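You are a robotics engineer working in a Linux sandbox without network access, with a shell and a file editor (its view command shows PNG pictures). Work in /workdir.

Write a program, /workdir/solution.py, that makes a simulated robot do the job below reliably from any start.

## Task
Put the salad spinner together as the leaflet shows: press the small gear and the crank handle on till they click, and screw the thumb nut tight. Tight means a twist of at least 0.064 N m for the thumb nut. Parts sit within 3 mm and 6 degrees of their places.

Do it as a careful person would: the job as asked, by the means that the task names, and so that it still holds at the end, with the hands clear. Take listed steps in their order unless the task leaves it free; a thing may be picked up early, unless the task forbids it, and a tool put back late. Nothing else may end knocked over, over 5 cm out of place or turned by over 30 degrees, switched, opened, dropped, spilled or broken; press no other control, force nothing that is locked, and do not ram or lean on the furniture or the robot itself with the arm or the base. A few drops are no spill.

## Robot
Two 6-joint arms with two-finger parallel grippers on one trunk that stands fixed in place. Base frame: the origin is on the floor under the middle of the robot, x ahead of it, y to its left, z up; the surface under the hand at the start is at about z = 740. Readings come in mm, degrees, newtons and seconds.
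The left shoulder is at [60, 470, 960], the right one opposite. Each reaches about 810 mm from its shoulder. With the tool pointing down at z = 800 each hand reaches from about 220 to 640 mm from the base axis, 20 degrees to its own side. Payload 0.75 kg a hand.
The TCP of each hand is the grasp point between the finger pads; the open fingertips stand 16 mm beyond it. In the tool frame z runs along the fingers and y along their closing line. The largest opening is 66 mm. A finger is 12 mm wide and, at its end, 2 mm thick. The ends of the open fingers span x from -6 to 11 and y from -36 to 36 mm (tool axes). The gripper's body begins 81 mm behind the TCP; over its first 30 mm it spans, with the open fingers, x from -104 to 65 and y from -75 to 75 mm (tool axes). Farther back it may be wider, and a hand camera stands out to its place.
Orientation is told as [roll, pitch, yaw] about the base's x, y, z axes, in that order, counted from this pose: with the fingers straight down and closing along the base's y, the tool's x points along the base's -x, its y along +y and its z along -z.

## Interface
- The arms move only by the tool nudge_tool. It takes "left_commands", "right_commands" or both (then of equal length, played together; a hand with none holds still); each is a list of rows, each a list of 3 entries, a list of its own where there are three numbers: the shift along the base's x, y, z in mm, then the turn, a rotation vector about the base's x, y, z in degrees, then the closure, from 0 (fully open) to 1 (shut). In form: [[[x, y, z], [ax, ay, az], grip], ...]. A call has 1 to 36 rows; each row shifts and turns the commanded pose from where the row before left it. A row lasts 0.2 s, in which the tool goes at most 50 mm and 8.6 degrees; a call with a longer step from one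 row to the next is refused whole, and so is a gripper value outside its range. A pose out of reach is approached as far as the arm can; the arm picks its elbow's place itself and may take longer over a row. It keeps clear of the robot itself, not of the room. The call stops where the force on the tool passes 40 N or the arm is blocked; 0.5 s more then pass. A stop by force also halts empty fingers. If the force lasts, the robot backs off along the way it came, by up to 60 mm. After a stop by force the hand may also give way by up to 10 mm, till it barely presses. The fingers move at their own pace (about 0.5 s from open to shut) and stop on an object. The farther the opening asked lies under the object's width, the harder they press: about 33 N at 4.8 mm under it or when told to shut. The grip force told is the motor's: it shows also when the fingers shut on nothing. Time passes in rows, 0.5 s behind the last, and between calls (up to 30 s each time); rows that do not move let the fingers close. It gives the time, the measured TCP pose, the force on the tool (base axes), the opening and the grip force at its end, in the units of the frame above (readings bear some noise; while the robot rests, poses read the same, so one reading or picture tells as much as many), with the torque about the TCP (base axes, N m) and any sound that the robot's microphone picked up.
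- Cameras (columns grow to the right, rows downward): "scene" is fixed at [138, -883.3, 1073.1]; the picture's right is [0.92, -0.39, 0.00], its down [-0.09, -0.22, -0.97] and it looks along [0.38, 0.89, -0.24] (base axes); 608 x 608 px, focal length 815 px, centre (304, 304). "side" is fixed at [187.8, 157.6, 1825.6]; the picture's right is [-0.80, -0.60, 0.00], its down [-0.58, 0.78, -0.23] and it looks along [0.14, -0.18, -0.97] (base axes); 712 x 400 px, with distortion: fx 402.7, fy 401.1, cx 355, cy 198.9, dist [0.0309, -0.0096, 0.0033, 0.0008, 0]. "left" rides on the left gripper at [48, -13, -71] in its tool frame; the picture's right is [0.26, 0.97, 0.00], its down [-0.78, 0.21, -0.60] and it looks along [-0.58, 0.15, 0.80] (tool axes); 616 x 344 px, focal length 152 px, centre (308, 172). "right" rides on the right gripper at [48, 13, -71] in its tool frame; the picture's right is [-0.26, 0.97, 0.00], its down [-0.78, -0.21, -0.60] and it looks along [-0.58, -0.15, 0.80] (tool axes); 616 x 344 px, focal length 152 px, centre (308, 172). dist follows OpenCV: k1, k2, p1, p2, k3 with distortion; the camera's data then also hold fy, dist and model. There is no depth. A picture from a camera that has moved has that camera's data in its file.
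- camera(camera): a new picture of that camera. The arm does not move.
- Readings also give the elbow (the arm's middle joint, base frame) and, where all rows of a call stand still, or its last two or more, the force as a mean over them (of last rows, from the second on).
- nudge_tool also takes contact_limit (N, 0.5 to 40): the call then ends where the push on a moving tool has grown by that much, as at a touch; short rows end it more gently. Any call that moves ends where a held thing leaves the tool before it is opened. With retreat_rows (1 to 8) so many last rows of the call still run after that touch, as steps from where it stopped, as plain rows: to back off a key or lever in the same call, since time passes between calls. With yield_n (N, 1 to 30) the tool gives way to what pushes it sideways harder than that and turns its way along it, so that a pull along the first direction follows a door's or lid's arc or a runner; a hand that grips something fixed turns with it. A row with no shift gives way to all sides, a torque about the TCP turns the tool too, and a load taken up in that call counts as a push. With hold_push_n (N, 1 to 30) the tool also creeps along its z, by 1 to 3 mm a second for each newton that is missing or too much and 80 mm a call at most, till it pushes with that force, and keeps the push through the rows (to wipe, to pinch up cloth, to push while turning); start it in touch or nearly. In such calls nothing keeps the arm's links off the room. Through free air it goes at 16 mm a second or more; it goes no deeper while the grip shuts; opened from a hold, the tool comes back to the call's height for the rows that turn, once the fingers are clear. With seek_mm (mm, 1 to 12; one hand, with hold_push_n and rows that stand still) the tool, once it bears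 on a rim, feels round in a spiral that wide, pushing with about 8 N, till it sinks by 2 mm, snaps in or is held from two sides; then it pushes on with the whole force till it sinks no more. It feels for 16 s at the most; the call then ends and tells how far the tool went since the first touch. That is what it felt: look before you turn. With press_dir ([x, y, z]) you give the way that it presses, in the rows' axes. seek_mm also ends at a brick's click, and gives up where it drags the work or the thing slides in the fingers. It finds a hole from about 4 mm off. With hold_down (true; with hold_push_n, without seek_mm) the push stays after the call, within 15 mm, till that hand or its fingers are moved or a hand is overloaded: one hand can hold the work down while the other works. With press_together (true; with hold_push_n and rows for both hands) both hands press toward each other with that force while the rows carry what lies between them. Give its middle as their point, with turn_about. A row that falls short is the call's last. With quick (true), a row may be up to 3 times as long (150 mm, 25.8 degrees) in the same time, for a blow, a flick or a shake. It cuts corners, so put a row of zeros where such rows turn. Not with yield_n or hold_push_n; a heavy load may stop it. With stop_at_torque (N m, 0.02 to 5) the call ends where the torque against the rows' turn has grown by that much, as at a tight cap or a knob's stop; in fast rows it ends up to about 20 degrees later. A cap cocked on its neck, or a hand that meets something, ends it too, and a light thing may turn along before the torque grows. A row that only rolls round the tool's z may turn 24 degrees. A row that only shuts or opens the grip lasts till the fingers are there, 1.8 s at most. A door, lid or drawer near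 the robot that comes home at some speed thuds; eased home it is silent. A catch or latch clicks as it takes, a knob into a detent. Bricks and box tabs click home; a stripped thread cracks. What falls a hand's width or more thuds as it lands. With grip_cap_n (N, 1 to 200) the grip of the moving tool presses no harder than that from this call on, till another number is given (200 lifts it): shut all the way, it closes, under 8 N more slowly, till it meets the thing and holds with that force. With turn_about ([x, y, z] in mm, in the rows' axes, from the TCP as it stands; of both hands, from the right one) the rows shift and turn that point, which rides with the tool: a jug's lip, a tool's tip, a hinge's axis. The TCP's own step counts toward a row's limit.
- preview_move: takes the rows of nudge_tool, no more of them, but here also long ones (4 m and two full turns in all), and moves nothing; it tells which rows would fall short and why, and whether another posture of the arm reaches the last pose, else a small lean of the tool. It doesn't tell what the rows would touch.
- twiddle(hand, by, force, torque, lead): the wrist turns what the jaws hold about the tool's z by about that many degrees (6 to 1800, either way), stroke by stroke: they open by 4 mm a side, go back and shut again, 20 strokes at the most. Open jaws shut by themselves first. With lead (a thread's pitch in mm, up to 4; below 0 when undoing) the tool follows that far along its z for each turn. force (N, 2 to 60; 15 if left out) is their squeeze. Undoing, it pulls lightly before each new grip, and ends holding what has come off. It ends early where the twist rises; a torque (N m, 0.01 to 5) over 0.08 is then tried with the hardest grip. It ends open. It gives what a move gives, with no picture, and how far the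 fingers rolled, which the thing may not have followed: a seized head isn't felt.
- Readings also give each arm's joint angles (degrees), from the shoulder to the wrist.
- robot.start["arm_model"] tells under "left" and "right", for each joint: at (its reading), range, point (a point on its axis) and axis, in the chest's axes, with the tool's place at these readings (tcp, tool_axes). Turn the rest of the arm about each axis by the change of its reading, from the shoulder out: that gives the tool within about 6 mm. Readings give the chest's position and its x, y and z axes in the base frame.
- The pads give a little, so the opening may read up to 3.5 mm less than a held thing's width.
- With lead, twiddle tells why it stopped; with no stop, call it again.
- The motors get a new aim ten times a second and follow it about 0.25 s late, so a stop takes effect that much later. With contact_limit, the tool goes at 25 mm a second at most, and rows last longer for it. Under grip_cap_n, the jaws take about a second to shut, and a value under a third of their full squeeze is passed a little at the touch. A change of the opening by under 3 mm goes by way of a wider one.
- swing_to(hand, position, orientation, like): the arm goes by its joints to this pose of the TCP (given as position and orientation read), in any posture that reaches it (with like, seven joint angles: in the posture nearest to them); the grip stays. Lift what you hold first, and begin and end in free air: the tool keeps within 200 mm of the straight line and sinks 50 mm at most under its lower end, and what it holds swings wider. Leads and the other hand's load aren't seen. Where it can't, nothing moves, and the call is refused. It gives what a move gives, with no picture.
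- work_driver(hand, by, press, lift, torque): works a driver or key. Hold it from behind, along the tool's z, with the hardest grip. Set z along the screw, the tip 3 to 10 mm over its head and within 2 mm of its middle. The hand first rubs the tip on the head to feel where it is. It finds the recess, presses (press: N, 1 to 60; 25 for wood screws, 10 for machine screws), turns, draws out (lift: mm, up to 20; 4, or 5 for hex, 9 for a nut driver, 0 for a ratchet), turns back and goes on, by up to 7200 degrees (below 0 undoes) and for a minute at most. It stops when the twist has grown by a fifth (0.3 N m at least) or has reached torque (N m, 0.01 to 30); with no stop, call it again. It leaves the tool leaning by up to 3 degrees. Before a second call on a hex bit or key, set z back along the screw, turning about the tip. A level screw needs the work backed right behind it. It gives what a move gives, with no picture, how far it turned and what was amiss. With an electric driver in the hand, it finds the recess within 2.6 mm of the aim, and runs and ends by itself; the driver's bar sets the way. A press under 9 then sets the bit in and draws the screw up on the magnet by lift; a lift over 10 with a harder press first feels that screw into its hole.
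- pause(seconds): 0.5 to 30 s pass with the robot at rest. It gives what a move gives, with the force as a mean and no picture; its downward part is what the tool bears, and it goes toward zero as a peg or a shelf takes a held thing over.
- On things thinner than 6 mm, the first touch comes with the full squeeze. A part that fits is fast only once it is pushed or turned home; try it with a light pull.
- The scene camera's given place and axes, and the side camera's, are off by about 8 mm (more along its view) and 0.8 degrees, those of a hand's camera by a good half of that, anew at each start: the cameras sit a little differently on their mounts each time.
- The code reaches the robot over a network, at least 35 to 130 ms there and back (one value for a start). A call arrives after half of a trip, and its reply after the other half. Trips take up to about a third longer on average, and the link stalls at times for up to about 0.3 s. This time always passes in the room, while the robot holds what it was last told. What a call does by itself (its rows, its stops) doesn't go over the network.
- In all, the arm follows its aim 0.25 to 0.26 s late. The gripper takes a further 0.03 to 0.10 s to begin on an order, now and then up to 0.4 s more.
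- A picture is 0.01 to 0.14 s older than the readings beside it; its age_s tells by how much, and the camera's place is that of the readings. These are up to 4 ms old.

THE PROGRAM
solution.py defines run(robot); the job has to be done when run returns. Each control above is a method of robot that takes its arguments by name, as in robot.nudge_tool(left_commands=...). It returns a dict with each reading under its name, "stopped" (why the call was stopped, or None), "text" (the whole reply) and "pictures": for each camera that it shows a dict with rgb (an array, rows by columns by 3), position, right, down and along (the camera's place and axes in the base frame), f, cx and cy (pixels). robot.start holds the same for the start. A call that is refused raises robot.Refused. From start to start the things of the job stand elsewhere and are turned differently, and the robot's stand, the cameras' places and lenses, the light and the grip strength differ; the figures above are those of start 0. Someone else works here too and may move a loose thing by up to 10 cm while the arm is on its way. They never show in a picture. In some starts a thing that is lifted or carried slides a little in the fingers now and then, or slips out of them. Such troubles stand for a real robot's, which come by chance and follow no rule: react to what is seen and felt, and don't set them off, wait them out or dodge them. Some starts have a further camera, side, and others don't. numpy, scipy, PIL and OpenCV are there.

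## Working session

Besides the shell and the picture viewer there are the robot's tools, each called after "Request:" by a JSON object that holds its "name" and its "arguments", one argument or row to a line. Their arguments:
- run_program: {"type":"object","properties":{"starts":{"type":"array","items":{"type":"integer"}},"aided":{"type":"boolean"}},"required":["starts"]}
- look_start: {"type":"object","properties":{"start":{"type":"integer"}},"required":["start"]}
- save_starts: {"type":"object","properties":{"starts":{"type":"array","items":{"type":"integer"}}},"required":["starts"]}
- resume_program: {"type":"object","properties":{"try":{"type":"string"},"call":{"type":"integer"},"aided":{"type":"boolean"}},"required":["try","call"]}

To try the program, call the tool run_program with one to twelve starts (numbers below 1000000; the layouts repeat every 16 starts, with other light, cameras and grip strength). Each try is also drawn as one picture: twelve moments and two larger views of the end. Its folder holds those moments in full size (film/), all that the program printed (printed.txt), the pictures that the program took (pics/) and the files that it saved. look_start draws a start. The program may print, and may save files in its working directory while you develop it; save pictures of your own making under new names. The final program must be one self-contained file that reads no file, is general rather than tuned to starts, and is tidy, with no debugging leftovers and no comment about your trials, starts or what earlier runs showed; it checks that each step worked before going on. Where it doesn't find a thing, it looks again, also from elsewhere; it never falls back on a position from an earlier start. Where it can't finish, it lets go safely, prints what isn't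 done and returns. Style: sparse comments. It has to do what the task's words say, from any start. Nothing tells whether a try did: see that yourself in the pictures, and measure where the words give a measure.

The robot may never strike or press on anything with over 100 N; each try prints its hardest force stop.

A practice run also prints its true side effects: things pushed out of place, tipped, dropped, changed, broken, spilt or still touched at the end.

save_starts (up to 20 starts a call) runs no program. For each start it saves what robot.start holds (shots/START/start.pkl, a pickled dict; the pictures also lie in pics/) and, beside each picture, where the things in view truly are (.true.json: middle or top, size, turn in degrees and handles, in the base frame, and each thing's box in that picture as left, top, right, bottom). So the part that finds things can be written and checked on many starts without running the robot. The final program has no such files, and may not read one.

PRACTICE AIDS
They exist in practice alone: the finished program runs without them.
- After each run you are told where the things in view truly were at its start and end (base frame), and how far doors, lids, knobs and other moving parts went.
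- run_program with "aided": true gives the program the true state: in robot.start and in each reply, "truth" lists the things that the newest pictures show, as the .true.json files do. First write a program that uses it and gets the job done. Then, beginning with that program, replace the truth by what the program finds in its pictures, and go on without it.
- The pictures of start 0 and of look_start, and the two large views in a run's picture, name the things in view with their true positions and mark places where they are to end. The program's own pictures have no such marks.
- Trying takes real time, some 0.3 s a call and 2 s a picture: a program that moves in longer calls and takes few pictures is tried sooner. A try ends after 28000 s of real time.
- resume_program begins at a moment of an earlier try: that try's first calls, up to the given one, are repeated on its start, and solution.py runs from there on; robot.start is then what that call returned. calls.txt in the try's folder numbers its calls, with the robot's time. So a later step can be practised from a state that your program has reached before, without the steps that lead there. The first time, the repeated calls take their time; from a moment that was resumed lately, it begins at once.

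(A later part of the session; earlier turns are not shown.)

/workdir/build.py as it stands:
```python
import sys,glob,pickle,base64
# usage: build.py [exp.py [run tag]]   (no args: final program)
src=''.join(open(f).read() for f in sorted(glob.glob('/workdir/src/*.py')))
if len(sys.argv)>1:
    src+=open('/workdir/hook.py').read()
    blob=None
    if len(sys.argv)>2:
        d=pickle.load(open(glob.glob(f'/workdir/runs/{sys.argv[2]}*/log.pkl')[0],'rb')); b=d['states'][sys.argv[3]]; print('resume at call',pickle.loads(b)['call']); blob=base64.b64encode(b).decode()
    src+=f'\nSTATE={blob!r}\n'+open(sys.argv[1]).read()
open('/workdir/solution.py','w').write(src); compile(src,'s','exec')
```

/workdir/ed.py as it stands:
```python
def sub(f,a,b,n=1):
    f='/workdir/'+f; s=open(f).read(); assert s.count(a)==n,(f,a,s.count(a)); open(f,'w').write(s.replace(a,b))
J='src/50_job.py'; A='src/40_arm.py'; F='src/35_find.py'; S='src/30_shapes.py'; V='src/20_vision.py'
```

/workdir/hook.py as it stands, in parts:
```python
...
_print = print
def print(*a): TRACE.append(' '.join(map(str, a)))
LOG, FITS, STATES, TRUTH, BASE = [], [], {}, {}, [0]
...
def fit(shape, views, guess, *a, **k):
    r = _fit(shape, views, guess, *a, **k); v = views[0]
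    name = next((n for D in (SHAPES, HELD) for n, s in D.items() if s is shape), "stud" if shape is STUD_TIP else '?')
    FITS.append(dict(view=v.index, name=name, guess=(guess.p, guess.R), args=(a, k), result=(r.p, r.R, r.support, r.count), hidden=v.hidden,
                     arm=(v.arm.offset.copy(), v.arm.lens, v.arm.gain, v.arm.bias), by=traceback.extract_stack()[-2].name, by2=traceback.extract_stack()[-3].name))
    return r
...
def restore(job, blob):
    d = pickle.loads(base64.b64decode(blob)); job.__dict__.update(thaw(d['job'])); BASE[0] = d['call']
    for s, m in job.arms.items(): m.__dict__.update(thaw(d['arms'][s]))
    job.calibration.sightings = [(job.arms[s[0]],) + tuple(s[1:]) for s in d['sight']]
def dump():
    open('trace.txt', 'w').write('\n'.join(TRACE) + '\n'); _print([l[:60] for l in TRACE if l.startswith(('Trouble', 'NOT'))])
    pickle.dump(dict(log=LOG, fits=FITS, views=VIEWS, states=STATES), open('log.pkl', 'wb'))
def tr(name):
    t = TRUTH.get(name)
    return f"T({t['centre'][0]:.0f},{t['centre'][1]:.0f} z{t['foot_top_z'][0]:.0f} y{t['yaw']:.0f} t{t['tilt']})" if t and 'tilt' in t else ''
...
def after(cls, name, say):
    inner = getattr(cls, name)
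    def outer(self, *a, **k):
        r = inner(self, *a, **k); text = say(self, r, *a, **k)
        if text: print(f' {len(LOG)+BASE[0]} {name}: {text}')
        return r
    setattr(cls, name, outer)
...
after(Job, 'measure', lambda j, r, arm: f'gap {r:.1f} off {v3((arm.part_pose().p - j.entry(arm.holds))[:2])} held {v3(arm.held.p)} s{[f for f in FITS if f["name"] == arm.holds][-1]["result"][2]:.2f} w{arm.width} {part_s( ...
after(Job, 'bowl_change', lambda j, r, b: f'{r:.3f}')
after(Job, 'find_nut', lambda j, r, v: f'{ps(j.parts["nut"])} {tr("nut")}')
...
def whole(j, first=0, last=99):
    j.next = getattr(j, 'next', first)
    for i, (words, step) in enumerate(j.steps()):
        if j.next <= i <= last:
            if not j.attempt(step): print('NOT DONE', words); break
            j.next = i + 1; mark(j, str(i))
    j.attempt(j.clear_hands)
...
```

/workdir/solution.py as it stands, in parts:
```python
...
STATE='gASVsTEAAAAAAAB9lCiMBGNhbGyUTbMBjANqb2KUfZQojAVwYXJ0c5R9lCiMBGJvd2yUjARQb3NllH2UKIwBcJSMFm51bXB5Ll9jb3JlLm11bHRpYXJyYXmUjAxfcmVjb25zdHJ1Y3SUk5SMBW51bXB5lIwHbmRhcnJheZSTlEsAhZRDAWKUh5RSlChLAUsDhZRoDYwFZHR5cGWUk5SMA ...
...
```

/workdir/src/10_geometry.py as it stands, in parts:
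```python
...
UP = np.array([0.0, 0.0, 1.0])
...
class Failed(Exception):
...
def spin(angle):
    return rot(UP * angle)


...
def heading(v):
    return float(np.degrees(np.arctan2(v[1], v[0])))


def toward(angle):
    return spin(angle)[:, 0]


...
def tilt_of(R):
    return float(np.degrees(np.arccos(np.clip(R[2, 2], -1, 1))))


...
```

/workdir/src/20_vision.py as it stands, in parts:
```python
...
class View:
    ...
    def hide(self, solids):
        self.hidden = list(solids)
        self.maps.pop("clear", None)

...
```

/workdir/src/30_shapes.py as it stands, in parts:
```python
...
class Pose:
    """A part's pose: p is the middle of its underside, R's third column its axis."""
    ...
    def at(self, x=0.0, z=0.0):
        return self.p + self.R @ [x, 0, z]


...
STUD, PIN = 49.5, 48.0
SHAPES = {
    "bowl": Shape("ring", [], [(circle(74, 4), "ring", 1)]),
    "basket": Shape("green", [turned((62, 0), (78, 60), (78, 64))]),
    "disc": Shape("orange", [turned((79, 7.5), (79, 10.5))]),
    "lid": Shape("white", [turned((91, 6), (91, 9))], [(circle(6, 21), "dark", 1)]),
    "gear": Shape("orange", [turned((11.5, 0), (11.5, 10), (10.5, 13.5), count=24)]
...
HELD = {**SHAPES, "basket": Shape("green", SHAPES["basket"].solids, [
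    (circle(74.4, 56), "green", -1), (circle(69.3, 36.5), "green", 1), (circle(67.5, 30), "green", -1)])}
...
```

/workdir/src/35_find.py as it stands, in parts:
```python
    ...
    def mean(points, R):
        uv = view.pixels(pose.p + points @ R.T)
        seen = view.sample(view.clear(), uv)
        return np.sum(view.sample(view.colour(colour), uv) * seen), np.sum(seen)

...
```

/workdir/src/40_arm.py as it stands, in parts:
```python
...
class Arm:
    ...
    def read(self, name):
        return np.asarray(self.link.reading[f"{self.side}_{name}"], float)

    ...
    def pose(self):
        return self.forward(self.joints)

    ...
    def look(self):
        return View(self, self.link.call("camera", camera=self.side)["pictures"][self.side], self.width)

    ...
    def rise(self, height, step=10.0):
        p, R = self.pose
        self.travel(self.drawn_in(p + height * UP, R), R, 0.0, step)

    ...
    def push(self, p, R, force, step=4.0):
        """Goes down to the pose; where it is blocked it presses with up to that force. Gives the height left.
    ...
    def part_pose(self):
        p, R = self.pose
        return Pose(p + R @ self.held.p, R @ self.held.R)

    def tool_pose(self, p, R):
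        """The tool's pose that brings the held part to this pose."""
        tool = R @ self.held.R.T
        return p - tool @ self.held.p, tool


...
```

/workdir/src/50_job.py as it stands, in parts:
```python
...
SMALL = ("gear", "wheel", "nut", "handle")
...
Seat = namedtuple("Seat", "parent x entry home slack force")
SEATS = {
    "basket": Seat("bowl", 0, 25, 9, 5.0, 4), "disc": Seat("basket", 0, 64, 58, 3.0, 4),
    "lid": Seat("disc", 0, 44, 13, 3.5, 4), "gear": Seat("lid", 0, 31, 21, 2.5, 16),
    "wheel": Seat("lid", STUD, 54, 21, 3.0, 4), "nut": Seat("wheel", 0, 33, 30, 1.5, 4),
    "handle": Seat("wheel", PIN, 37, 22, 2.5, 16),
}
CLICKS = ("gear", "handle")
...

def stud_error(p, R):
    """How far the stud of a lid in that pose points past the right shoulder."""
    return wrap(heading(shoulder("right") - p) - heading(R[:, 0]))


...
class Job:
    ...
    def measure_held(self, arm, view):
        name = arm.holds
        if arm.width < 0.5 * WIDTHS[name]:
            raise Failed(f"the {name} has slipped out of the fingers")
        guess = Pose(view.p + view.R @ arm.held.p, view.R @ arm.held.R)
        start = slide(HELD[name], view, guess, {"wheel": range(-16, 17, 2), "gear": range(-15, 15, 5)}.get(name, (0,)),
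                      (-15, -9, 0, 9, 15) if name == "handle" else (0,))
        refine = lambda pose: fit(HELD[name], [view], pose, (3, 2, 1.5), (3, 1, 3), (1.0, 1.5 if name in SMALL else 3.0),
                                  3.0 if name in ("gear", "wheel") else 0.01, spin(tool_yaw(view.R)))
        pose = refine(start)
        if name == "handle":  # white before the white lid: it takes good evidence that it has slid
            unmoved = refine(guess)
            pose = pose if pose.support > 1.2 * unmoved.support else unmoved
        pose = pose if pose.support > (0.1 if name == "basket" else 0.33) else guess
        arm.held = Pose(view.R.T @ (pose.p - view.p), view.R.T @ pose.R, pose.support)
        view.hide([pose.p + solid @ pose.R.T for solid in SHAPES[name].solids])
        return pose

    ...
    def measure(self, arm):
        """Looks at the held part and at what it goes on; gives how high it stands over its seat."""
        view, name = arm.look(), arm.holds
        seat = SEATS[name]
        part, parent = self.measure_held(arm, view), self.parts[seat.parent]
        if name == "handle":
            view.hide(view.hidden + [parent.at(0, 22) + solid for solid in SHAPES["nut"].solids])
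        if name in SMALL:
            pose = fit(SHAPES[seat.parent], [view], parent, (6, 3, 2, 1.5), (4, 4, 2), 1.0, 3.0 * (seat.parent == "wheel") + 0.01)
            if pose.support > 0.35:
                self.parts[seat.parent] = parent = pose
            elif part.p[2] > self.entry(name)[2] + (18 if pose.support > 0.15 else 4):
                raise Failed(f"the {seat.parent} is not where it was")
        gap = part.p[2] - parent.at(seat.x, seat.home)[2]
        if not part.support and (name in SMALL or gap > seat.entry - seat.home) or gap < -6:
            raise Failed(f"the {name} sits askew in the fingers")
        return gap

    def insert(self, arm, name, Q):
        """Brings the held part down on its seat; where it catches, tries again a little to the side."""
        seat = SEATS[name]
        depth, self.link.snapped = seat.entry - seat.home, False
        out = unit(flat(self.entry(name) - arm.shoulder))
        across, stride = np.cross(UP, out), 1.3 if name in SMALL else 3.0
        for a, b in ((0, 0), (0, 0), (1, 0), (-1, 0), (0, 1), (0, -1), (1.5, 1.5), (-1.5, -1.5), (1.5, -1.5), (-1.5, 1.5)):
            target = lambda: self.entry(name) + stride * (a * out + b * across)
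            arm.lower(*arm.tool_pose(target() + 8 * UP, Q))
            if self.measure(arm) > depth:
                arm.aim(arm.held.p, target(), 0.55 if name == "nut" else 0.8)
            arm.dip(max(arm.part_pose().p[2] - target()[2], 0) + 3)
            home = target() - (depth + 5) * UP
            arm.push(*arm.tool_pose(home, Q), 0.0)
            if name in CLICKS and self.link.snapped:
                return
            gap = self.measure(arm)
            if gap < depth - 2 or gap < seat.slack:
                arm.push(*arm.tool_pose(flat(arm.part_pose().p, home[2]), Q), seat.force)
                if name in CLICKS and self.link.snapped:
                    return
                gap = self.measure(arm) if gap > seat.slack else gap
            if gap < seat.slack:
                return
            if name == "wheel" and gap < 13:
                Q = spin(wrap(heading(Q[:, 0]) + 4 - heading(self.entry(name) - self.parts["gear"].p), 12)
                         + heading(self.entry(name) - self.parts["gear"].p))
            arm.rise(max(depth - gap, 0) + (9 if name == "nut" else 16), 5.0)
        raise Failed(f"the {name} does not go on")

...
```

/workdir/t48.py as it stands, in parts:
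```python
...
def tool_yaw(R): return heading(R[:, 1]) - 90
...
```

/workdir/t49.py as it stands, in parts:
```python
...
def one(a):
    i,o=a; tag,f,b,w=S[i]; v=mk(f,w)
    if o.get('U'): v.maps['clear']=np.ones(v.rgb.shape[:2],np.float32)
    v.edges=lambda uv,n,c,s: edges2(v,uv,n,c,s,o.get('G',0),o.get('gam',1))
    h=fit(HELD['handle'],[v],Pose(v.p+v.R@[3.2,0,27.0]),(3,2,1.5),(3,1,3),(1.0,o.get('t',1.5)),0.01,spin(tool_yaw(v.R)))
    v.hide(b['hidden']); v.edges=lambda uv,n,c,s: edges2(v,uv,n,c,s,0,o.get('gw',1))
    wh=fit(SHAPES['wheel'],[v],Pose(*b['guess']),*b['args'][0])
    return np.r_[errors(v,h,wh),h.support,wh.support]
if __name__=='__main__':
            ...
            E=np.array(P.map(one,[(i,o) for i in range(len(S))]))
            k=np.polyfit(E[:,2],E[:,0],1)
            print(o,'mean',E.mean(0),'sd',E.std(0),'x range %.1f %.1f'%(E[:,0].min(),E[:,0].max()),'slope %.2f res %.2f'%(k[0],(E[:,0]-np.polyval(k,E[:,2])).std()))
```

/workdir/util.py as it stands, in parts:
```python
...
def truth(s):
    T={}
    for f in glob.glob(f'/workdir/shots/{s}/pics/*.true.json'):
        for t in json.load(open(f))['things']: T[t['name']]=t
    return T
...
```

```bash
cd /workdir && python3 - <<'EOF'
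s=open('t49.py').read()
s=s.replace('''    wh=fit(SHAPES['wheel'],[v],Pose(*b['guess']),*b['args'][0])
''','''    g=Pose(*b['guess']); args=b['args'][0]
    if o.get('L'):
        v.hide(b['hidden']+[g.p+s@g.R.T for s in SHAPES['wheel'].solids]); y=v.truth['lid']['yaw']
        lid=fit(SHAPES['lid'],[v],Pose(g.p-49.5*toward(y)-21*UP,spin(y)),(8,4,2,1.5),(4,4,4),o['L'])
        z=lid.at(STUD,21)[2]; g.p=v.eye+(g.p-v.eye)*(z-v.eye[2])/(g.p[2]-v.eye[2]); g.R=spin(heading(g.R[:,0])); v.hide(b['hidden'])
        args=((6,3,2,1.5),(4,4,o.get('z',0.3)),o.get('wt',1.0),3.01)
    elif 'wt' in o: g.R=spin(heading(g.R[:,0])); args=((6,3,2,1.5),(4,4,o.get('z',2)),o['wt'],3.01)
    wh=fit(SHAPES['wheel'],[v],g,*args)
''').replace("            k=np.polyfit","            low=np.array([w['truth']['handle']['foot_top_z'][0]<891 for _,_,_,w in S]); print('low',low.sum(),E[low].mean(0),E[low].std(0),E[low,0].min().round(1),E[low,0].max().round(1))\n            k=np.polyfit")
open('t49.py','w').write(s)
EOF
OMP_NUM_THREADS=1 python3 t49.py "[{},{'t':5},{'t':3},{'L':2},{'L':2,'wt':0.1},{'wt':0.1},{'L':0.3,'wt':0.1},{'L':2,'wt':0.1,'t':4}]"
```

```text
low 27 [ 0.12  0.06  3.77  0.07  2.38 -0.82  0.82  0.71] [1.1  0.48 1.12 0.88 1.55 1.21 0.12 0.15] -1.3 2.8
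{} mean [ 0.48  0.13  3.57  0.06  2.35 -0.8   0.81  0.75] sd [1.01 0.47 1.11 0.79 1.33 1.25 0.12 0.13] x range -1.3 2.8 slope 0.45 res 0.88
low 27 [-0.    0.03  3.55  0.07  2.17 -0.82  0.83  0.71] [1.02 0.47 0.96 0.88 1.34 1.21 0.12 0.15] -1.3 2.6
{'t': 5} mean [ 0.35  0.1   3.37  0.06  2.15 -0.8   0.81  0.75] sd [0.96 0.47 1.01 0.79 1.23 1.25 0.13 0.13] x range -1.3 2.6 slope 0.43 res 0.86
low 27 [ 0.04  0.04  3.63  0.07  2.25 -0.82  0.82  0.71] [1.06 0.46 1.02 0.88 1.43 1.21 0.12 0.15] -1.3 2.6
{'t': 3} mean [ 0.4   0.11  3.45  0.06  2.23 -0.8   0.81  0.75] sd [0.99 0.47 1.04 0.79 1.27 1.25 0.13 0.13] x range -1.3 2.6 slope 0.45 res 0.88
low 27 [ 0.12  0.06  3.22  0.11  2.38 -0.56  0.82  0.7 ] [1.17 0.5  1.28 1.01 1.55 1.1  0.12 0.15] -1.7 2.7
{'L': 2} mean [ 0.44  0.12  3.09  0.09  2.35 -0.49  0.81  0.74] sd [1.02 0.49 1.02 0.87 1.33 1.09 0.12 0.13] x range -1.7 2.7 slope 0.54 res 0.86
low 27 [ 0.36  0.1   2.95  0.1   2.38 -0.56  0.82  0.69] [1.15 0.53 1.32 1.   1.55 1.1  0.12 0.17] -1.6 2.9
{'L': 2, 'wt': 0.1} mean [ 0.6   0.14  2.85  0.09  2.35 -0.49  0.81  0.73] sd [0.98 0.5  1.06 0.87 1.33 1.09 0.12 0.14] x range -1.6 2.9 slope 0.51 res 0.81
low 27 [ 0.48  0.15  3.27  0.09  2.38 -0.89  0.82  0.69] [1.1  0.53 1.21 0.93 1.55 1.22 0.12 0.17] -0.9 3.0
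{'wt': 0.1} mean [ 0.73  0.18  3.22  0.07  2.35 -0.87  0.81  0.73] sd [0.96 0.49 1.18 0.81 1.33 1.28 0.12 0.15] x range -0.9 3.0 slope 0.42 res 0.82
low 27 [ 0.45  0.12  3.15  0.12  2.38 -0.76  0.82  0.68] [1.08 0.55 1.17 0.95 1.55 1.22 0.12 0.17] -1.3 2.9
{'L': 0.3, 'wt': 0.1} mean [ 0.69  0.16  3.08  0.09  2.35 -0.73  0.81  0.73] sd [0.93 0.52 0.98 0.83 1.33 1.19 0.12 0.15] x range -1.3 2.9 slope 0.41 res 0.84
low 27 [ 0.24  0.08  2.79  0.1   2.22 -0.56  0.83  0.69] [1.09 0.52 1.13 1.   1.42 1.1  0.12 0.17] -1.5 2.7
{'L': 2, 'wt': 0.1, 't': 4} mean [ 0.49  0.12  2.69  0.09  2.19 -0.49  0.81  0.73] sd [0.95 0.5  0.95 0.87 1.27 1.09 0.13 0.14] x range -1.5 2.7 slope 0.52 res 0.81
```

```bash
cd /workdir && python3 - <<'EOF'
from ed import *
sub(J,'''        refine = lambda pose: fit(HELD[name], [view], pose, (3, 2, 1.5), (3, 1, 3), (1.0, 1.5 if name in SMALL else 3.0),
                                  3.0 if name in ("gear", "wheel") else 0.01, spin(tool_yaw(view.R)))
''','''        tip = 5.0 if name == "handle" else 1.5 if name in SMALL else 3.0
        refine = lambda pose: fit(HELD[name], [view], pose, (3, 2, 1.5), (3, 1, 3), (1.0, tip),
                                  3.0 if name in ("gear", "wheel") else 0.01, spin(tool_yaw(view.R)))
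''')
sub(J,'"handle": Seat("wheel", PIN, 37, 22, 2.5, 16),','"handle": Seat("wheel", PIN + 0.9, 37, 22, 2.5, 16),')
sub(J,'''    def insert(self, arm, name, Q):''','''    def catches_on_pin(self, arm, p, Q):
        """Feeds the handle just past the pin's top at p. If it bears on that, it is blocked or the lid tips."""
        if arm.push(*arm.tool_pose(p - 3 * UP, Q), 0.0) > 2.5:
            return True
        view, wheel = arm.look(), self.parts["wheel"]
        view.hide(placed("handle", arm.part_pose()) + placed("wheel", wheel))
        lid = fit(SHAPES["lid"], [view], self.parts["lid"], (8, 4, 2, 1.5), (4, 4, 4), 4.0)
        return lid.support > 0.5 and tilt_of(lid.R) > 3.2

    def insert(self, arm, name, Q):''')
sub(J,"(0, 0), (0, 0), (1, 0), (-1, 0), (0, 1)","(0, 0), (0, 0), (-1, 0), (1, 0), (0, 1)")
sub(J,'0.55 if name == "nut" else 0.8)','0.55 if name in ("nut", "handle") else 0.8)')
sub(J,'''            home = target() - (depth + 5) * UP
            arm.push(*arm.tool_pose(home, Q), 0.0)
            if name in CLICKS and self.link.snapped:
                return
''','''            if name == "handle" and self.catches_on_pin(arm, target(), Q):
                arm.rise(22, 5.0)
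                self.measure(arm)
                continue
            home = target() - (depth + 5) * UP
            left = arm.push(*arm.tool_pose(home, Q), 0.0)
            if name in CLICKS and self.link.snapped:
                return
            if name == "handle" and left < 1.5:
                raise Failed("the handle has tipped over in the fingers")
''')
sub(J,'''        view.hide([pose.p + solid @ pose.R.T for solid in SHAPES[name].solids])
''','''        view.hide(placed(name, pose))
''')
sub(J,'''            view.hide(view.hidden + [parent.at(0, 22) + solid for solid in SHAPES["nut"].solids])''','''            view.hide(view.hidden + placed("nut", Pose(parent.at(0, 22))))''')
sub(J,'''def stud_error(p, R):''','''def placed(name, pose):
    return [pose.p + solid @ pose.R.T for solid in SHAPES[name].solids]


def stud_error(p, R):''')
sub('hook.py',"after(Job, 'bowl_change'","after(Job, 'catches_on_pin', lambda j, r, arm, p, Q: f'{r} lid t{tilt_of(FITS[-1][\"result\"][1]):.1f} s{FITS[-1][\"result\"][2]:.2f} {FITS[-1][\"name\"]} {tr(\"lid\")} {tr(\"wheel\")}')\nafter(Job, 'bowl_change'")
EOF
cat > x15.py <<'EOF'
def run(robot):
    for t in robot.start.get('truth', []): TRUTH[t['name'].split()[-1]] = t
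    j=Job(robot)
    if STATE: restore(j,STATE)
    try: go(j)
    except Exception: print(traceback.format_exc()); _print('CRASH')
    dump()
_catch=Job.catches_on_pin
def catch(j,*a):
    r=_catch(j,*a)
    if BIAS: SEATS['handle']=SEATS['handle']._replace(x=PIN+0.9+BIAS.pop(0))
    return r
Job.catches_on_pin=catch
BIAS=[-3,-3,-3,0]
SEATS['handle']=SEATS['handle']._replace(x=PIN+0.9+BIAS.pop(0))
def go(j): whole(j)
EOF
python3 build.py x15.py 038_start64 9; grep -h -A3 "pick: handle" runs/03[48]*/trace.txt | head -0; for f in runs/03[48]*/trace.txt; do awk '/pick: handle/{f=1} f&&/ push: /{print FILENAME, $0}' $f | cut -c1-140; done
```

```text
resume at call 435
runs/034_start33/trace.txt  377 push: 0.0 (308.9,-74.6,865.0 y58 t0.4) T(309,-72 z861 y38 t4) F6
runs/034_start33/trace.txt  384 push: 16 (306.3,-76.4,867.5 y59 t0.1) T(308,-72 z861 y38 t2) F6
runs/034_start35/trace.txt  398 push: 0.0 (349.1,-39.2,862.7 y36 t0.4) T(349,-38 z861 y115 t1) F5
runs/034_start36/trace.txt  412 push: 0.0 (307.4,-84.1,865.6 y21 t0.4) T(306,-81 z861 y-70 t4) F9
runs/034_start36/trace.txt  416 push: 16 (305.0,-86.3,865.0 y21 t0.5) T(305,-82 z860 y-70 t3) F7
runs/034_start37/trace.txt  387 push: 0.0 (348.9,-76.2,864.3 y-30 t0.4) T(337,-73 z862 y149 t1) F-1
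runs/034_start39/trace.txt  386 push: 0.0 (329.2,6.4,866.9 y37 t0.2) T(333,12 z861 y110 t4) F-0
runs/034_start39/trace.txt  393 push: 16 (327.6,4.2,868.1 y37 t0.1) T(332,11 z861 y110 t2) F-3
runs/034_start40/trace.txt  376 push: 0.0 (339.7,-71.4,862.7 y41 t0.4) T(353,-78 z861 y-134 t1) F1
runs/034_start41/trace.txt  388 push: 0.0 (333.6,-54.0,869.5 y70 t0.6) T(337,-49 z863 y-126 t12) F2
runs/034_start41/trace.txt  396 push: 16 (331.6,-58.7,867.7 y70 t0.3) T(338,-51 z861 y-126 t1) F5
runs/034_start42/trace.txt  85 push: 0.0 (381.4,-195.0,746.5 y74 t0.3) T(370,-199 z744 y29 t0) F1
runs/034_start42/trace.txt  136 push: 0.0 (379.5,-0.2,748.0 y-44 t0.3) T(377,3 z748 y-138 t1) F-1
runs/034_start42/trace.txt  140 push: 4 (379.6,-0.3,748.0 y-44 t0.2) T(377,2 z748 y-138 t1) F-0
runs/034_start42/trace.txt  171 push: 0.0 (380.2,-1.0,808.1 y-35 t0.4) T(377,1 z808 y-130 t1) F-1
runs/034_start42/trace.txt  176 push: 4 (379.6,-1.4,806.4 y-35 t0.4) T(377,0 z805 y-130 t1) F-1
runs/034_start42/trace.txt  217 push: 0.0 (385.8,6.8,824.7 y-124 t0.1) T(377,2 z826 y-126 t0) F-4
runs/034_start42/trace.txt  224 push: 4 (386.6,7.9,818.4 y-124 t0.4) T(377,4 z820 y-126 t0) F-2
runs/034_start42/trace.txt  255 push: 0.0 (386.5,7.4,839.7 y-9 t0.3) T(376,2 z841 y111 t1) F2
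runs/034_start42/trace.txt  284 push: 0.0 (359.0,-30.1,863.3 y-130 t0.8) T(343,-42 z862 y-131 t2) F-4
runs/034_start42/trace.txt  298 push: 4 (358.9,-30.0,840.1 y-130 t0.6) T(343,-42 z840 y-130 t1) F-2
runs/034_start42/trace.txt  326 push: 0.0 (359.3,-30.8,869.8 y52 t0.3) T(350,-35 z871 y101 t0) F-2
runs/034_start42/trace.txt  330 push: 4 (359.8,-30.7,869.1 y53 t0.4) T(350,-35 z871 y101 t0) F2
runs/034_start42/trace.txt  412 push: 0.0 (324.1,-65.2,863.9 y16 t0.2) T(315,-69 z861 y45 t1) F5
runs/034_start43/trace.txt  377 push: 0.0 (283.3,-88.1,865.0 y21 t0.4) T(284,-84 z861 y-129 t1) F4
runs/034_start56/trace.txt  408 push: 0.0 (350.5,-65.5,861.1 y41 t0.2) T(362,-74 z861 y-134 t2) F4
runs/034_start58/trace.txt  70 push: 0.0 (382.3,-194.8,750.8 y24 t0.6) T(372,-195 z743 y-24 t8) F8
runs/034_start58/trace.txt  123 push: 0.0 (378.5,0.5,748.5 y-42 t0.4) T(390,12 z748 y-134 t1) F0
runs/034_start58/trace.txt  127 push: 4 (377.8,1.4,748.5 y-42 t0.4) T(389,13 z748 y-134 t1) F-2
runs/034_start58/trace.txt  162 push: 0.0 (377.6,1.1,806.7 y-33 t0.1) T(389,12 z806 y-129 t0) F-0
runs/034_start58/trace.txt  166 push: 4 (377.3,1.3,806.7 y-33 t0.4) T(388,12 z807 y-129 t0) F-2
runs/034_start58/trace.txt  203 push: 0.0 (398.6,14.2,818.6 y-125 t0.8) T(388,12 z820 y-126 t0) F-1
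runs/034_start58/trace.txt  208 push: 4 (398.5,13.6,817.4 y-125 t0.1) T(388,12 z820 y-126 t0) F-1
runs/034_start58/trace.txt  239 push: 0.0 (545.8,-348.4,742.6 y80 t0.2) T(533,-352 z744 y-148 t1) F-1
runs/034_start58/trace.txt  266 push: 0.0 (398.4,13.9,847.3 y45 t0.1) T(386,11 z850 y-106 t3) F2
runs/034_start58/trace.txt  273 push: 0.0 (399.7,15.1,847.5 y45 t0.8) T(387,11 z850 y-106 t3) F3
runs/034_start58/trace.txt  283 push: 0.0 (402.0,17.1,837.5 y44 t0.5) T(390,14 z841 y-107 t0) F3
runs/034_start58/trace.txt  313 push: 0.0 (369.2,-26.0,840.0 y-128 t0.2) T(352,-36 z840 y-129 t0) F-0
runs/034_start58/trace.txt  317 push: 4 (368.7,-26.6,840.3 y-128 t0.1) T(352,-36 z841 y-129 t0) F-1
runs/034_start58/trace.txt  347 push: 0.0 (369.0,-27.5,869.0 y51 t0.4) T(358,-29 z871 y100 t0) F4
runs/034_start58/trace.txt  351 push: 4 (369.2,-27.4,869.2 y51 t0.4) T(358,-29 z871 y99 t0) F5
runs/034_start58/trace.txt  434 push: 0.0 (329.3,-54.0,864.4 y17 t0.4) T(319,-56 z861 y-7 t4) F8
runs/034_start58/trace.txt  438 push: 16 (327.2,-55.5,862.7 y17 t0.7) T(318,-56 z860 y-7 t2) F7
runs/038_start57/trace.txt  430 push: 0.0 (343.7,-56.9,864.7 y70 t0.2) T(345,-52 z862 y-126 t1) F-3
runs/038_start60/trace.txt  405 push: 0.0 (310.2,-71.8,861.1 y13 t0.3) T(310,-73 z861 y-154 t1) F7
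runs/038_start64/trace.txt  90 push: 0.0 (566.0,-408.9,745.3 y-42 t0.5) T(568,-413 z744 y145 t0) F-0
runs/038_start64/trace.txt  144 push: 0.0 (369.7,0.0,749.1 y-33 t0.2) T(374,-2 z749 y-122 t1) F-1
runs/038_start64/trace.txt  149 push: 4 (370.2,-0.8,748.2 y-33 t0.2) T(375,-3 z749 y-122 t0) F1
runs/038_start64/trace.txt  180 push: 0.0 (370.1,0.4,806.7 y-30 t0.2) T(375,-3 z806 y-120 t1) F-0
runs/038_start64/trace.txt  184 push: 4 (370.3,-0.1,806.2 y-30 t0.4) T(375,-3 z807 y-120 t0) F-0
runs/038_start64/trace.txt  220 push: 0.0 (369.4,2.2,817.9 y0 t0.1) T(375,-2 z820 y-1 t0) F2
runs/038_start64/trace.txt  224 push: 4 (369.4,2.4,817.9 y1 t0.4) T(375,-2 z820 y-1 t0) F4
runs/038_start64/trace.txt  257 push: 0.0 (369.2,1.4,817.8 y-123 t0.0) T(374,-2 z820 y-124 t0) F2
runs/038_start64/trace.txt  261 push: 4 (368.6,0.4,817.8 y-123 t0.7) T(373,-3 z820 y-124 t0) F1
runs/038_start64/trace.txt  289 push: 0.0 (369.3,3.3,847.1 y13 t0.9) T(372,-2 z850 y42 t4) F6
runs/038_start64/trace.txt  295 push: 16 (370.0,2.3,836.5 y13 t0.1) T(373,-3 z841 y42 t2) F3
runs/038_start64/trace.txt  331 push: 0.0 (340.7,-39.6,838.8 y-124 t0.1) T(339,-52 z840 y-125 t0) F-2
runs/038_start64/trace.txt  335 push: 4 (341.5,-38.4,839.1 y-124 t0.3) T(340,-50 z840 y-125 t0) F-2
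runs/038_start64/trace.txt  367 push: 0.0 (340.1,-39.5,869.2 y46 t0.8) T(344,-43 z871 y-28 t0) F-2
runs/038_start64/trace.txt  371 push: 4 (339.7,-40.4,869.0 y46 t0.1) T(344,-44 z871 y-28 t0) F-1
runs/038_start64/trace.txt  457 push: 0.0 (300.3,-63.8,877.6 y53 t0.2) T(305,-67 z875 y-162 t3) F4
runs/038_start64/trace.txt  472 push: 0.0 (299.9,-64.0,854.1 y52 t0.3) T(303,-70 z850 y165 t74) F4
runs/038_start64/trace.txt  474 push: 16 (299.1,-66.5,856.1 y53 t0.7) T(303,-70 z850 y165 t74) F4
```

Request:
{"name": "resume_program", "arguments": {
  "try": "038_start64",
  "call": 435,
  "aided": true
}}

```text
start 64: the program ran to its end; ended at 899 s after 196 calls; force stops 0; side effects: none; picture: runs/040_start64/film.png
truly, at the start (base frame, mm): spinner bowl middle [516.0, -26.0, 783.0], turned 6.0 degrees; spinner basket middle [367.0, 336.0, 776.0], turned -89.0 degrees; drive disc middle [521.0, 232.0, 766.0], turned -89.0 degrees; spinner lid middle [497.0, -257.0, 771.0], turned -91.0 degrees; crank wheel middle [304.0, -365.0, 762.0], turned 93.0 degrees; small gear middle [381.0, 18.0, 747.0], turned -8.0 degrees; thumb nut middle [266.0, 21.0, 747.0], turned -18.0 degrees; crank handle middle [389.0, -103.0, 755.0], turned -173.0 degrees; black parts tray middle [434.0, -301.0, 746.0], turned -91.0 degrees; grey parts tray middle [443.0, 286.0, 746.0], turned -89.0 degrees
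truly, at the end (base frame, mm): spinner bowl middle [395.0, -4.0, 783.0], turned -7.0 degrees; spinner basket middle [395.0, -4.0, 781.0], turned -136.0 degrees; drive disc middle [396.0, -4.0, 829.0], turned -134.0 degrees; spinner lid middle [397.0, -3.0, 847.0], turned -173.0 degrees; crank wheel middle [356.0, -6.0, 859.0], turned 16.0 degrees; small gear middle [396.0, -4.0, 849.0], turned 50.0 degrees; thumb nut middle [346.0, -9.0, 870.0], turned -76.0 degrees; crank handle middle [261.0, -2.0, 751.0], turned -101.0 degrees; black parts tray middle [433.0, -300.0, 746.0], turned -91.0 degrees; grey parts tray middle [443.0, 286.0, 746.0], turned -89.0 degrees; green napkin middle [447.0, -636.0, 758.0]
['Trouble: the handle has tipped over in the fingers.', 'Trouble: the handle has fallen over.', 'Trouble: the handle is not in its place.', 'Trouble: the handle could not be gripped.', 'Trouble: the handle could not be gripped.', 'Trouble: the handle could not be gripped.', 'NOT DONE press the crank handle on']
```

```bash
cd /workdir; ls; ls runs | tail -20; cat runs/040_start64/trace.txt | tail -150
```

```text
arm0.py
base.py
build.py
cal.pkl
cmd.txt
dev.py
e1.py
e2.py
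e3.py
e4.py
e5.py
e6.py
e7.py
ed.py
fin.py
fing.pkl
fing.py
fing2.py
handle_set.pkl
handle_set2.pkl
hook.py
kin.py
kin_.py
lens2.py
lg.py
pics
plot.py
runs
shots
sm.py
solution.py
src
src_old1
start0
sv.pkl
t1.py
t10.py
t11.py
t12.py
t13.py
t14.py
t15.py
t16.py
t17.py
t18.py
t19.py
t2.py
t20.py
t21.py
t22.py
t23.py
t24.py
t25.py
t26.py
t27.py
t28.py
t29.py
t3.py
t30.py
t31.py
t32.py
t33.py
t34.py
t35.py
t36.py
t37.py
t38.py
t39.py
t4.py
t40.py
t41.py
t42.py
t43.py
t44.py
t45.py
t46.py
t47.py
t48.py
t49.py
t5.py
t50.py
t6.py
t7.py
t8.py
t9.py
util.py
v
vis0.py
vis0_.py
x1.py
x10.py
x11.py
x12.py
x13.py
x14.py
x15.py
x2.py
x3.py
x4.py
x5.py
x6.py
x7.py
x8.py
x9.py
xr.py
034_start58
035_start20
035_start24
035_start27
035_start35
036_start38
036_start39
036_start44
036_start45
036_start46
036_start48
037_start45
037_start50
037_start51
037_start54
038_start57
038_start60
038_start64
039_start64
040_start64
 437 inspect: wheel (340.0,-39.7,839.2 y-140 t0.2 s0.71/150) T(337,-52 z841 y-141 t0)
 446 pick: handle (565.3,-408.1,745.3 y-0 t0.2 s0.98/47) r lean0 q6 1 str513 w22.3 held 1.5,0.0,26.9 T(568,-413 z770 y145 t0)
 449 measure: gap 40.2 off -1.3,-1.9 held 1.8,0.3,26.3 s0.87 w22.3 (303.9,-70.5,901.3 y52 t0.7) T(309,-73 z899 y-163 t0) F-2 on (340.5,-39.4,839.0 y-141 t0.2 s0.86/48)
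 453 measure: gap 22.4 off 0.5,-0.6 held 2.0,0.5,25.9 s0.97 w22.3 (304.5,-69.9,883.3 y52 t0.3) T(310,-73 z880 y-163 t0) F2 on (339.7,-39.9,839.3 y-141 t0.5 s0.72/36)
 455 dip: (304.2,-69.0,878.5 y52 t0.4) T(309,-72 z876 y-163 t0) F8
 459 push: 0.0 (301.4,-70.4,871.9 y52 t0.6) T(305,-74 z865 y-165 t18) F3
 460 catches_on_pin: False lid t1.7 s0.44 lid T(377,-15 z817 y-138 t11) T(331,-56 z834 y-141 t13)
 467 push: 0.0 (300.3,-70.1,854.7 y52 t0.8) T(303,-77 z848 y179 t57) F2
Trouble: the handle has tipped over in the fingers.
 468 free_place: 556.0,-404.0,744.0
 479 push: 0.0 (556.1,-404.0,746.9 y0 t0.1) T(561,-408 z738 y132 t51) F2
 484 inspect: wheel (341.7,-39.5,839.1 y-137 t0.2 s0.70/142) T(339,-52 z841 y-137 t0)
 493 pick: handle (547.9,-406.7,754.7 y-86 t83.0 s1.00/53) r lean0 q6 4 str520 w22.3 held 26.4,0.0,9.3 T(565,-412 z765 y106 t83)
Trouble: the handle has fallen over.
 494 free_place: 492.0,-388.0,744.0
 503 push: 0.0 (493.2,-388.8,755.0 y11 t83.3) T(491,-377 z738 y-157 t83) F0
 513 pick: handle (491.8,-386.2,754.3 y10 t83.1 s0.96/51) r lean35 q6 -49 str464 w22.2 held 20.1,0.0,23.0 T(490,-377 z762 y-158 t83)
 513 free_place: 492.0,-388.0,744.0
   [84] right hand out of reach, approached as far as the arm can: row 1 (row 1: joint 4, 6 at its end (1 is at the shoulder); short by 9.0 mm and 3.0 degrees)
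   [86] right hand out of reach, approached as far as the arm can: row 1 (row 1: joint 4, 6 at its end (1 is at the shoulder); short by 9.0 mm and 4.0 degrees)
   [88] right hand out of reach, approached as far as the arm can: row 1 (row 1: joint 4, 6 at its end (1 is at the shoulder); short by 6.0 mm and 4.0 degrees)
 528 push: 0.0 (491.2,-388.2,743.1 y-80 t2.1) T(493,-392 z744 y161 t2) F1
 533 inspect: wheel (341.7,-39.0,839.1 y-137 t0.2 s0.72/150) T(339,-52 z841 y-137 t0)
 542 pick: handle (491.2,-387.6,745.0 y-0 t0.1 s0.98/49) r lean0 q6 1 str444 w22.1 held 2.6,-0.0,27.7 T(494,-391 z769 y162 t0)
 545 measure: gap 39.5 off 0.3,0.3 held 3.1,0.3,26.6 s0.94 w22.1 (308.9,-70.6,900.3 y47 t1.0) T(314,-73 z898 y-151 t0) F-1 on (341.9,-39.1,839.1 y-137 t0.2 s0.84/56)
 549 measure: gap 24.6 off 0.6,1.1 held 3.2,0.3,26.0 s0.94 w22.1 (308.8,-70.0,884.8 y47 t0.6) T(314,-73 z882 y-151 t1) F-1 on (341.7,-39.2,839.0 y-137 t0.7 s0.82/45)
 550 dip: (308.9,-69.8,878.6 y47 t0.1) T(314,-73 z876 y-151 t0) F7
 553 push: 0.0 (307.5,-70.7,871.9 y48 t0.0) T(311,-75 z865 y-152 t20) F6
 554 catches_on_pin: False lid t0.9 s0.58 lid T(380,-15 z816 y-138 t11) T(334,-57 z833 y-137 t13)
 558 push: 0.0 (308.0,-69.6,860.5 y48 t0.2) T(311,-75 z853 y-159 t44) F6
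 559 measure: gap 4.0 off -5.0,-6.5 held 12.5,0.2,22.2 s0.35 w22.1 (303.2,-77.6,864.2 y47 t12.2) T(311,-75 z853 y-159 t44) F6 on (341.7,-39.2,839.0 y-137 t0.7 s0.82/45)
 567 push: 16 (298.9,-74.6,858.7 y48 t0.6) T(305,-76 z851 y-164 t47) F7
 568 measure: gap -0.8 off -7.9,-2.8 held 11.1,-0.6,22.0 s0.52 w21.9 (300.3,-73.9,859.2 y48 t2.8) T(305,-75 z851 y-164 t47) F7 on (341.7,-39.2,839.0 y-137 t0.7 s0.82/45)
 573 seated: False (300.3,-73.9,859.2 y48 t2.8) rel -8.0,-2.9,-1.2 T(261,-2 z733 y-101 t83)
 575 seated: False (300.3,-73.9,859.2 y48 t2.8) rel -8.0,-2.9,-1.2 T(261,-2 z733 y-101 t83)
Trouble: the handle is not in its place.
 577 inspect: wheel (342.6,-38.2,839.2 y-135 t0.1 s0.72/142) T(340,-51 z841 y-135 t0)
 581 search: handle (241.4,2.8,751.5 y-92 t83.0 s0.94/31) T(261,-2 z733 y-101 t83)
 588 search: handle (240.9,0.6,751.6 y-92 t83.0 s1.00/37) T(261,-2 z733 y-101 t83)
Trouble: the handle could not be gripped.
Trouble: the handle could not be gripped.
Trouble: the handle could not be gripped.
NOT DONE press the crank handle on
```

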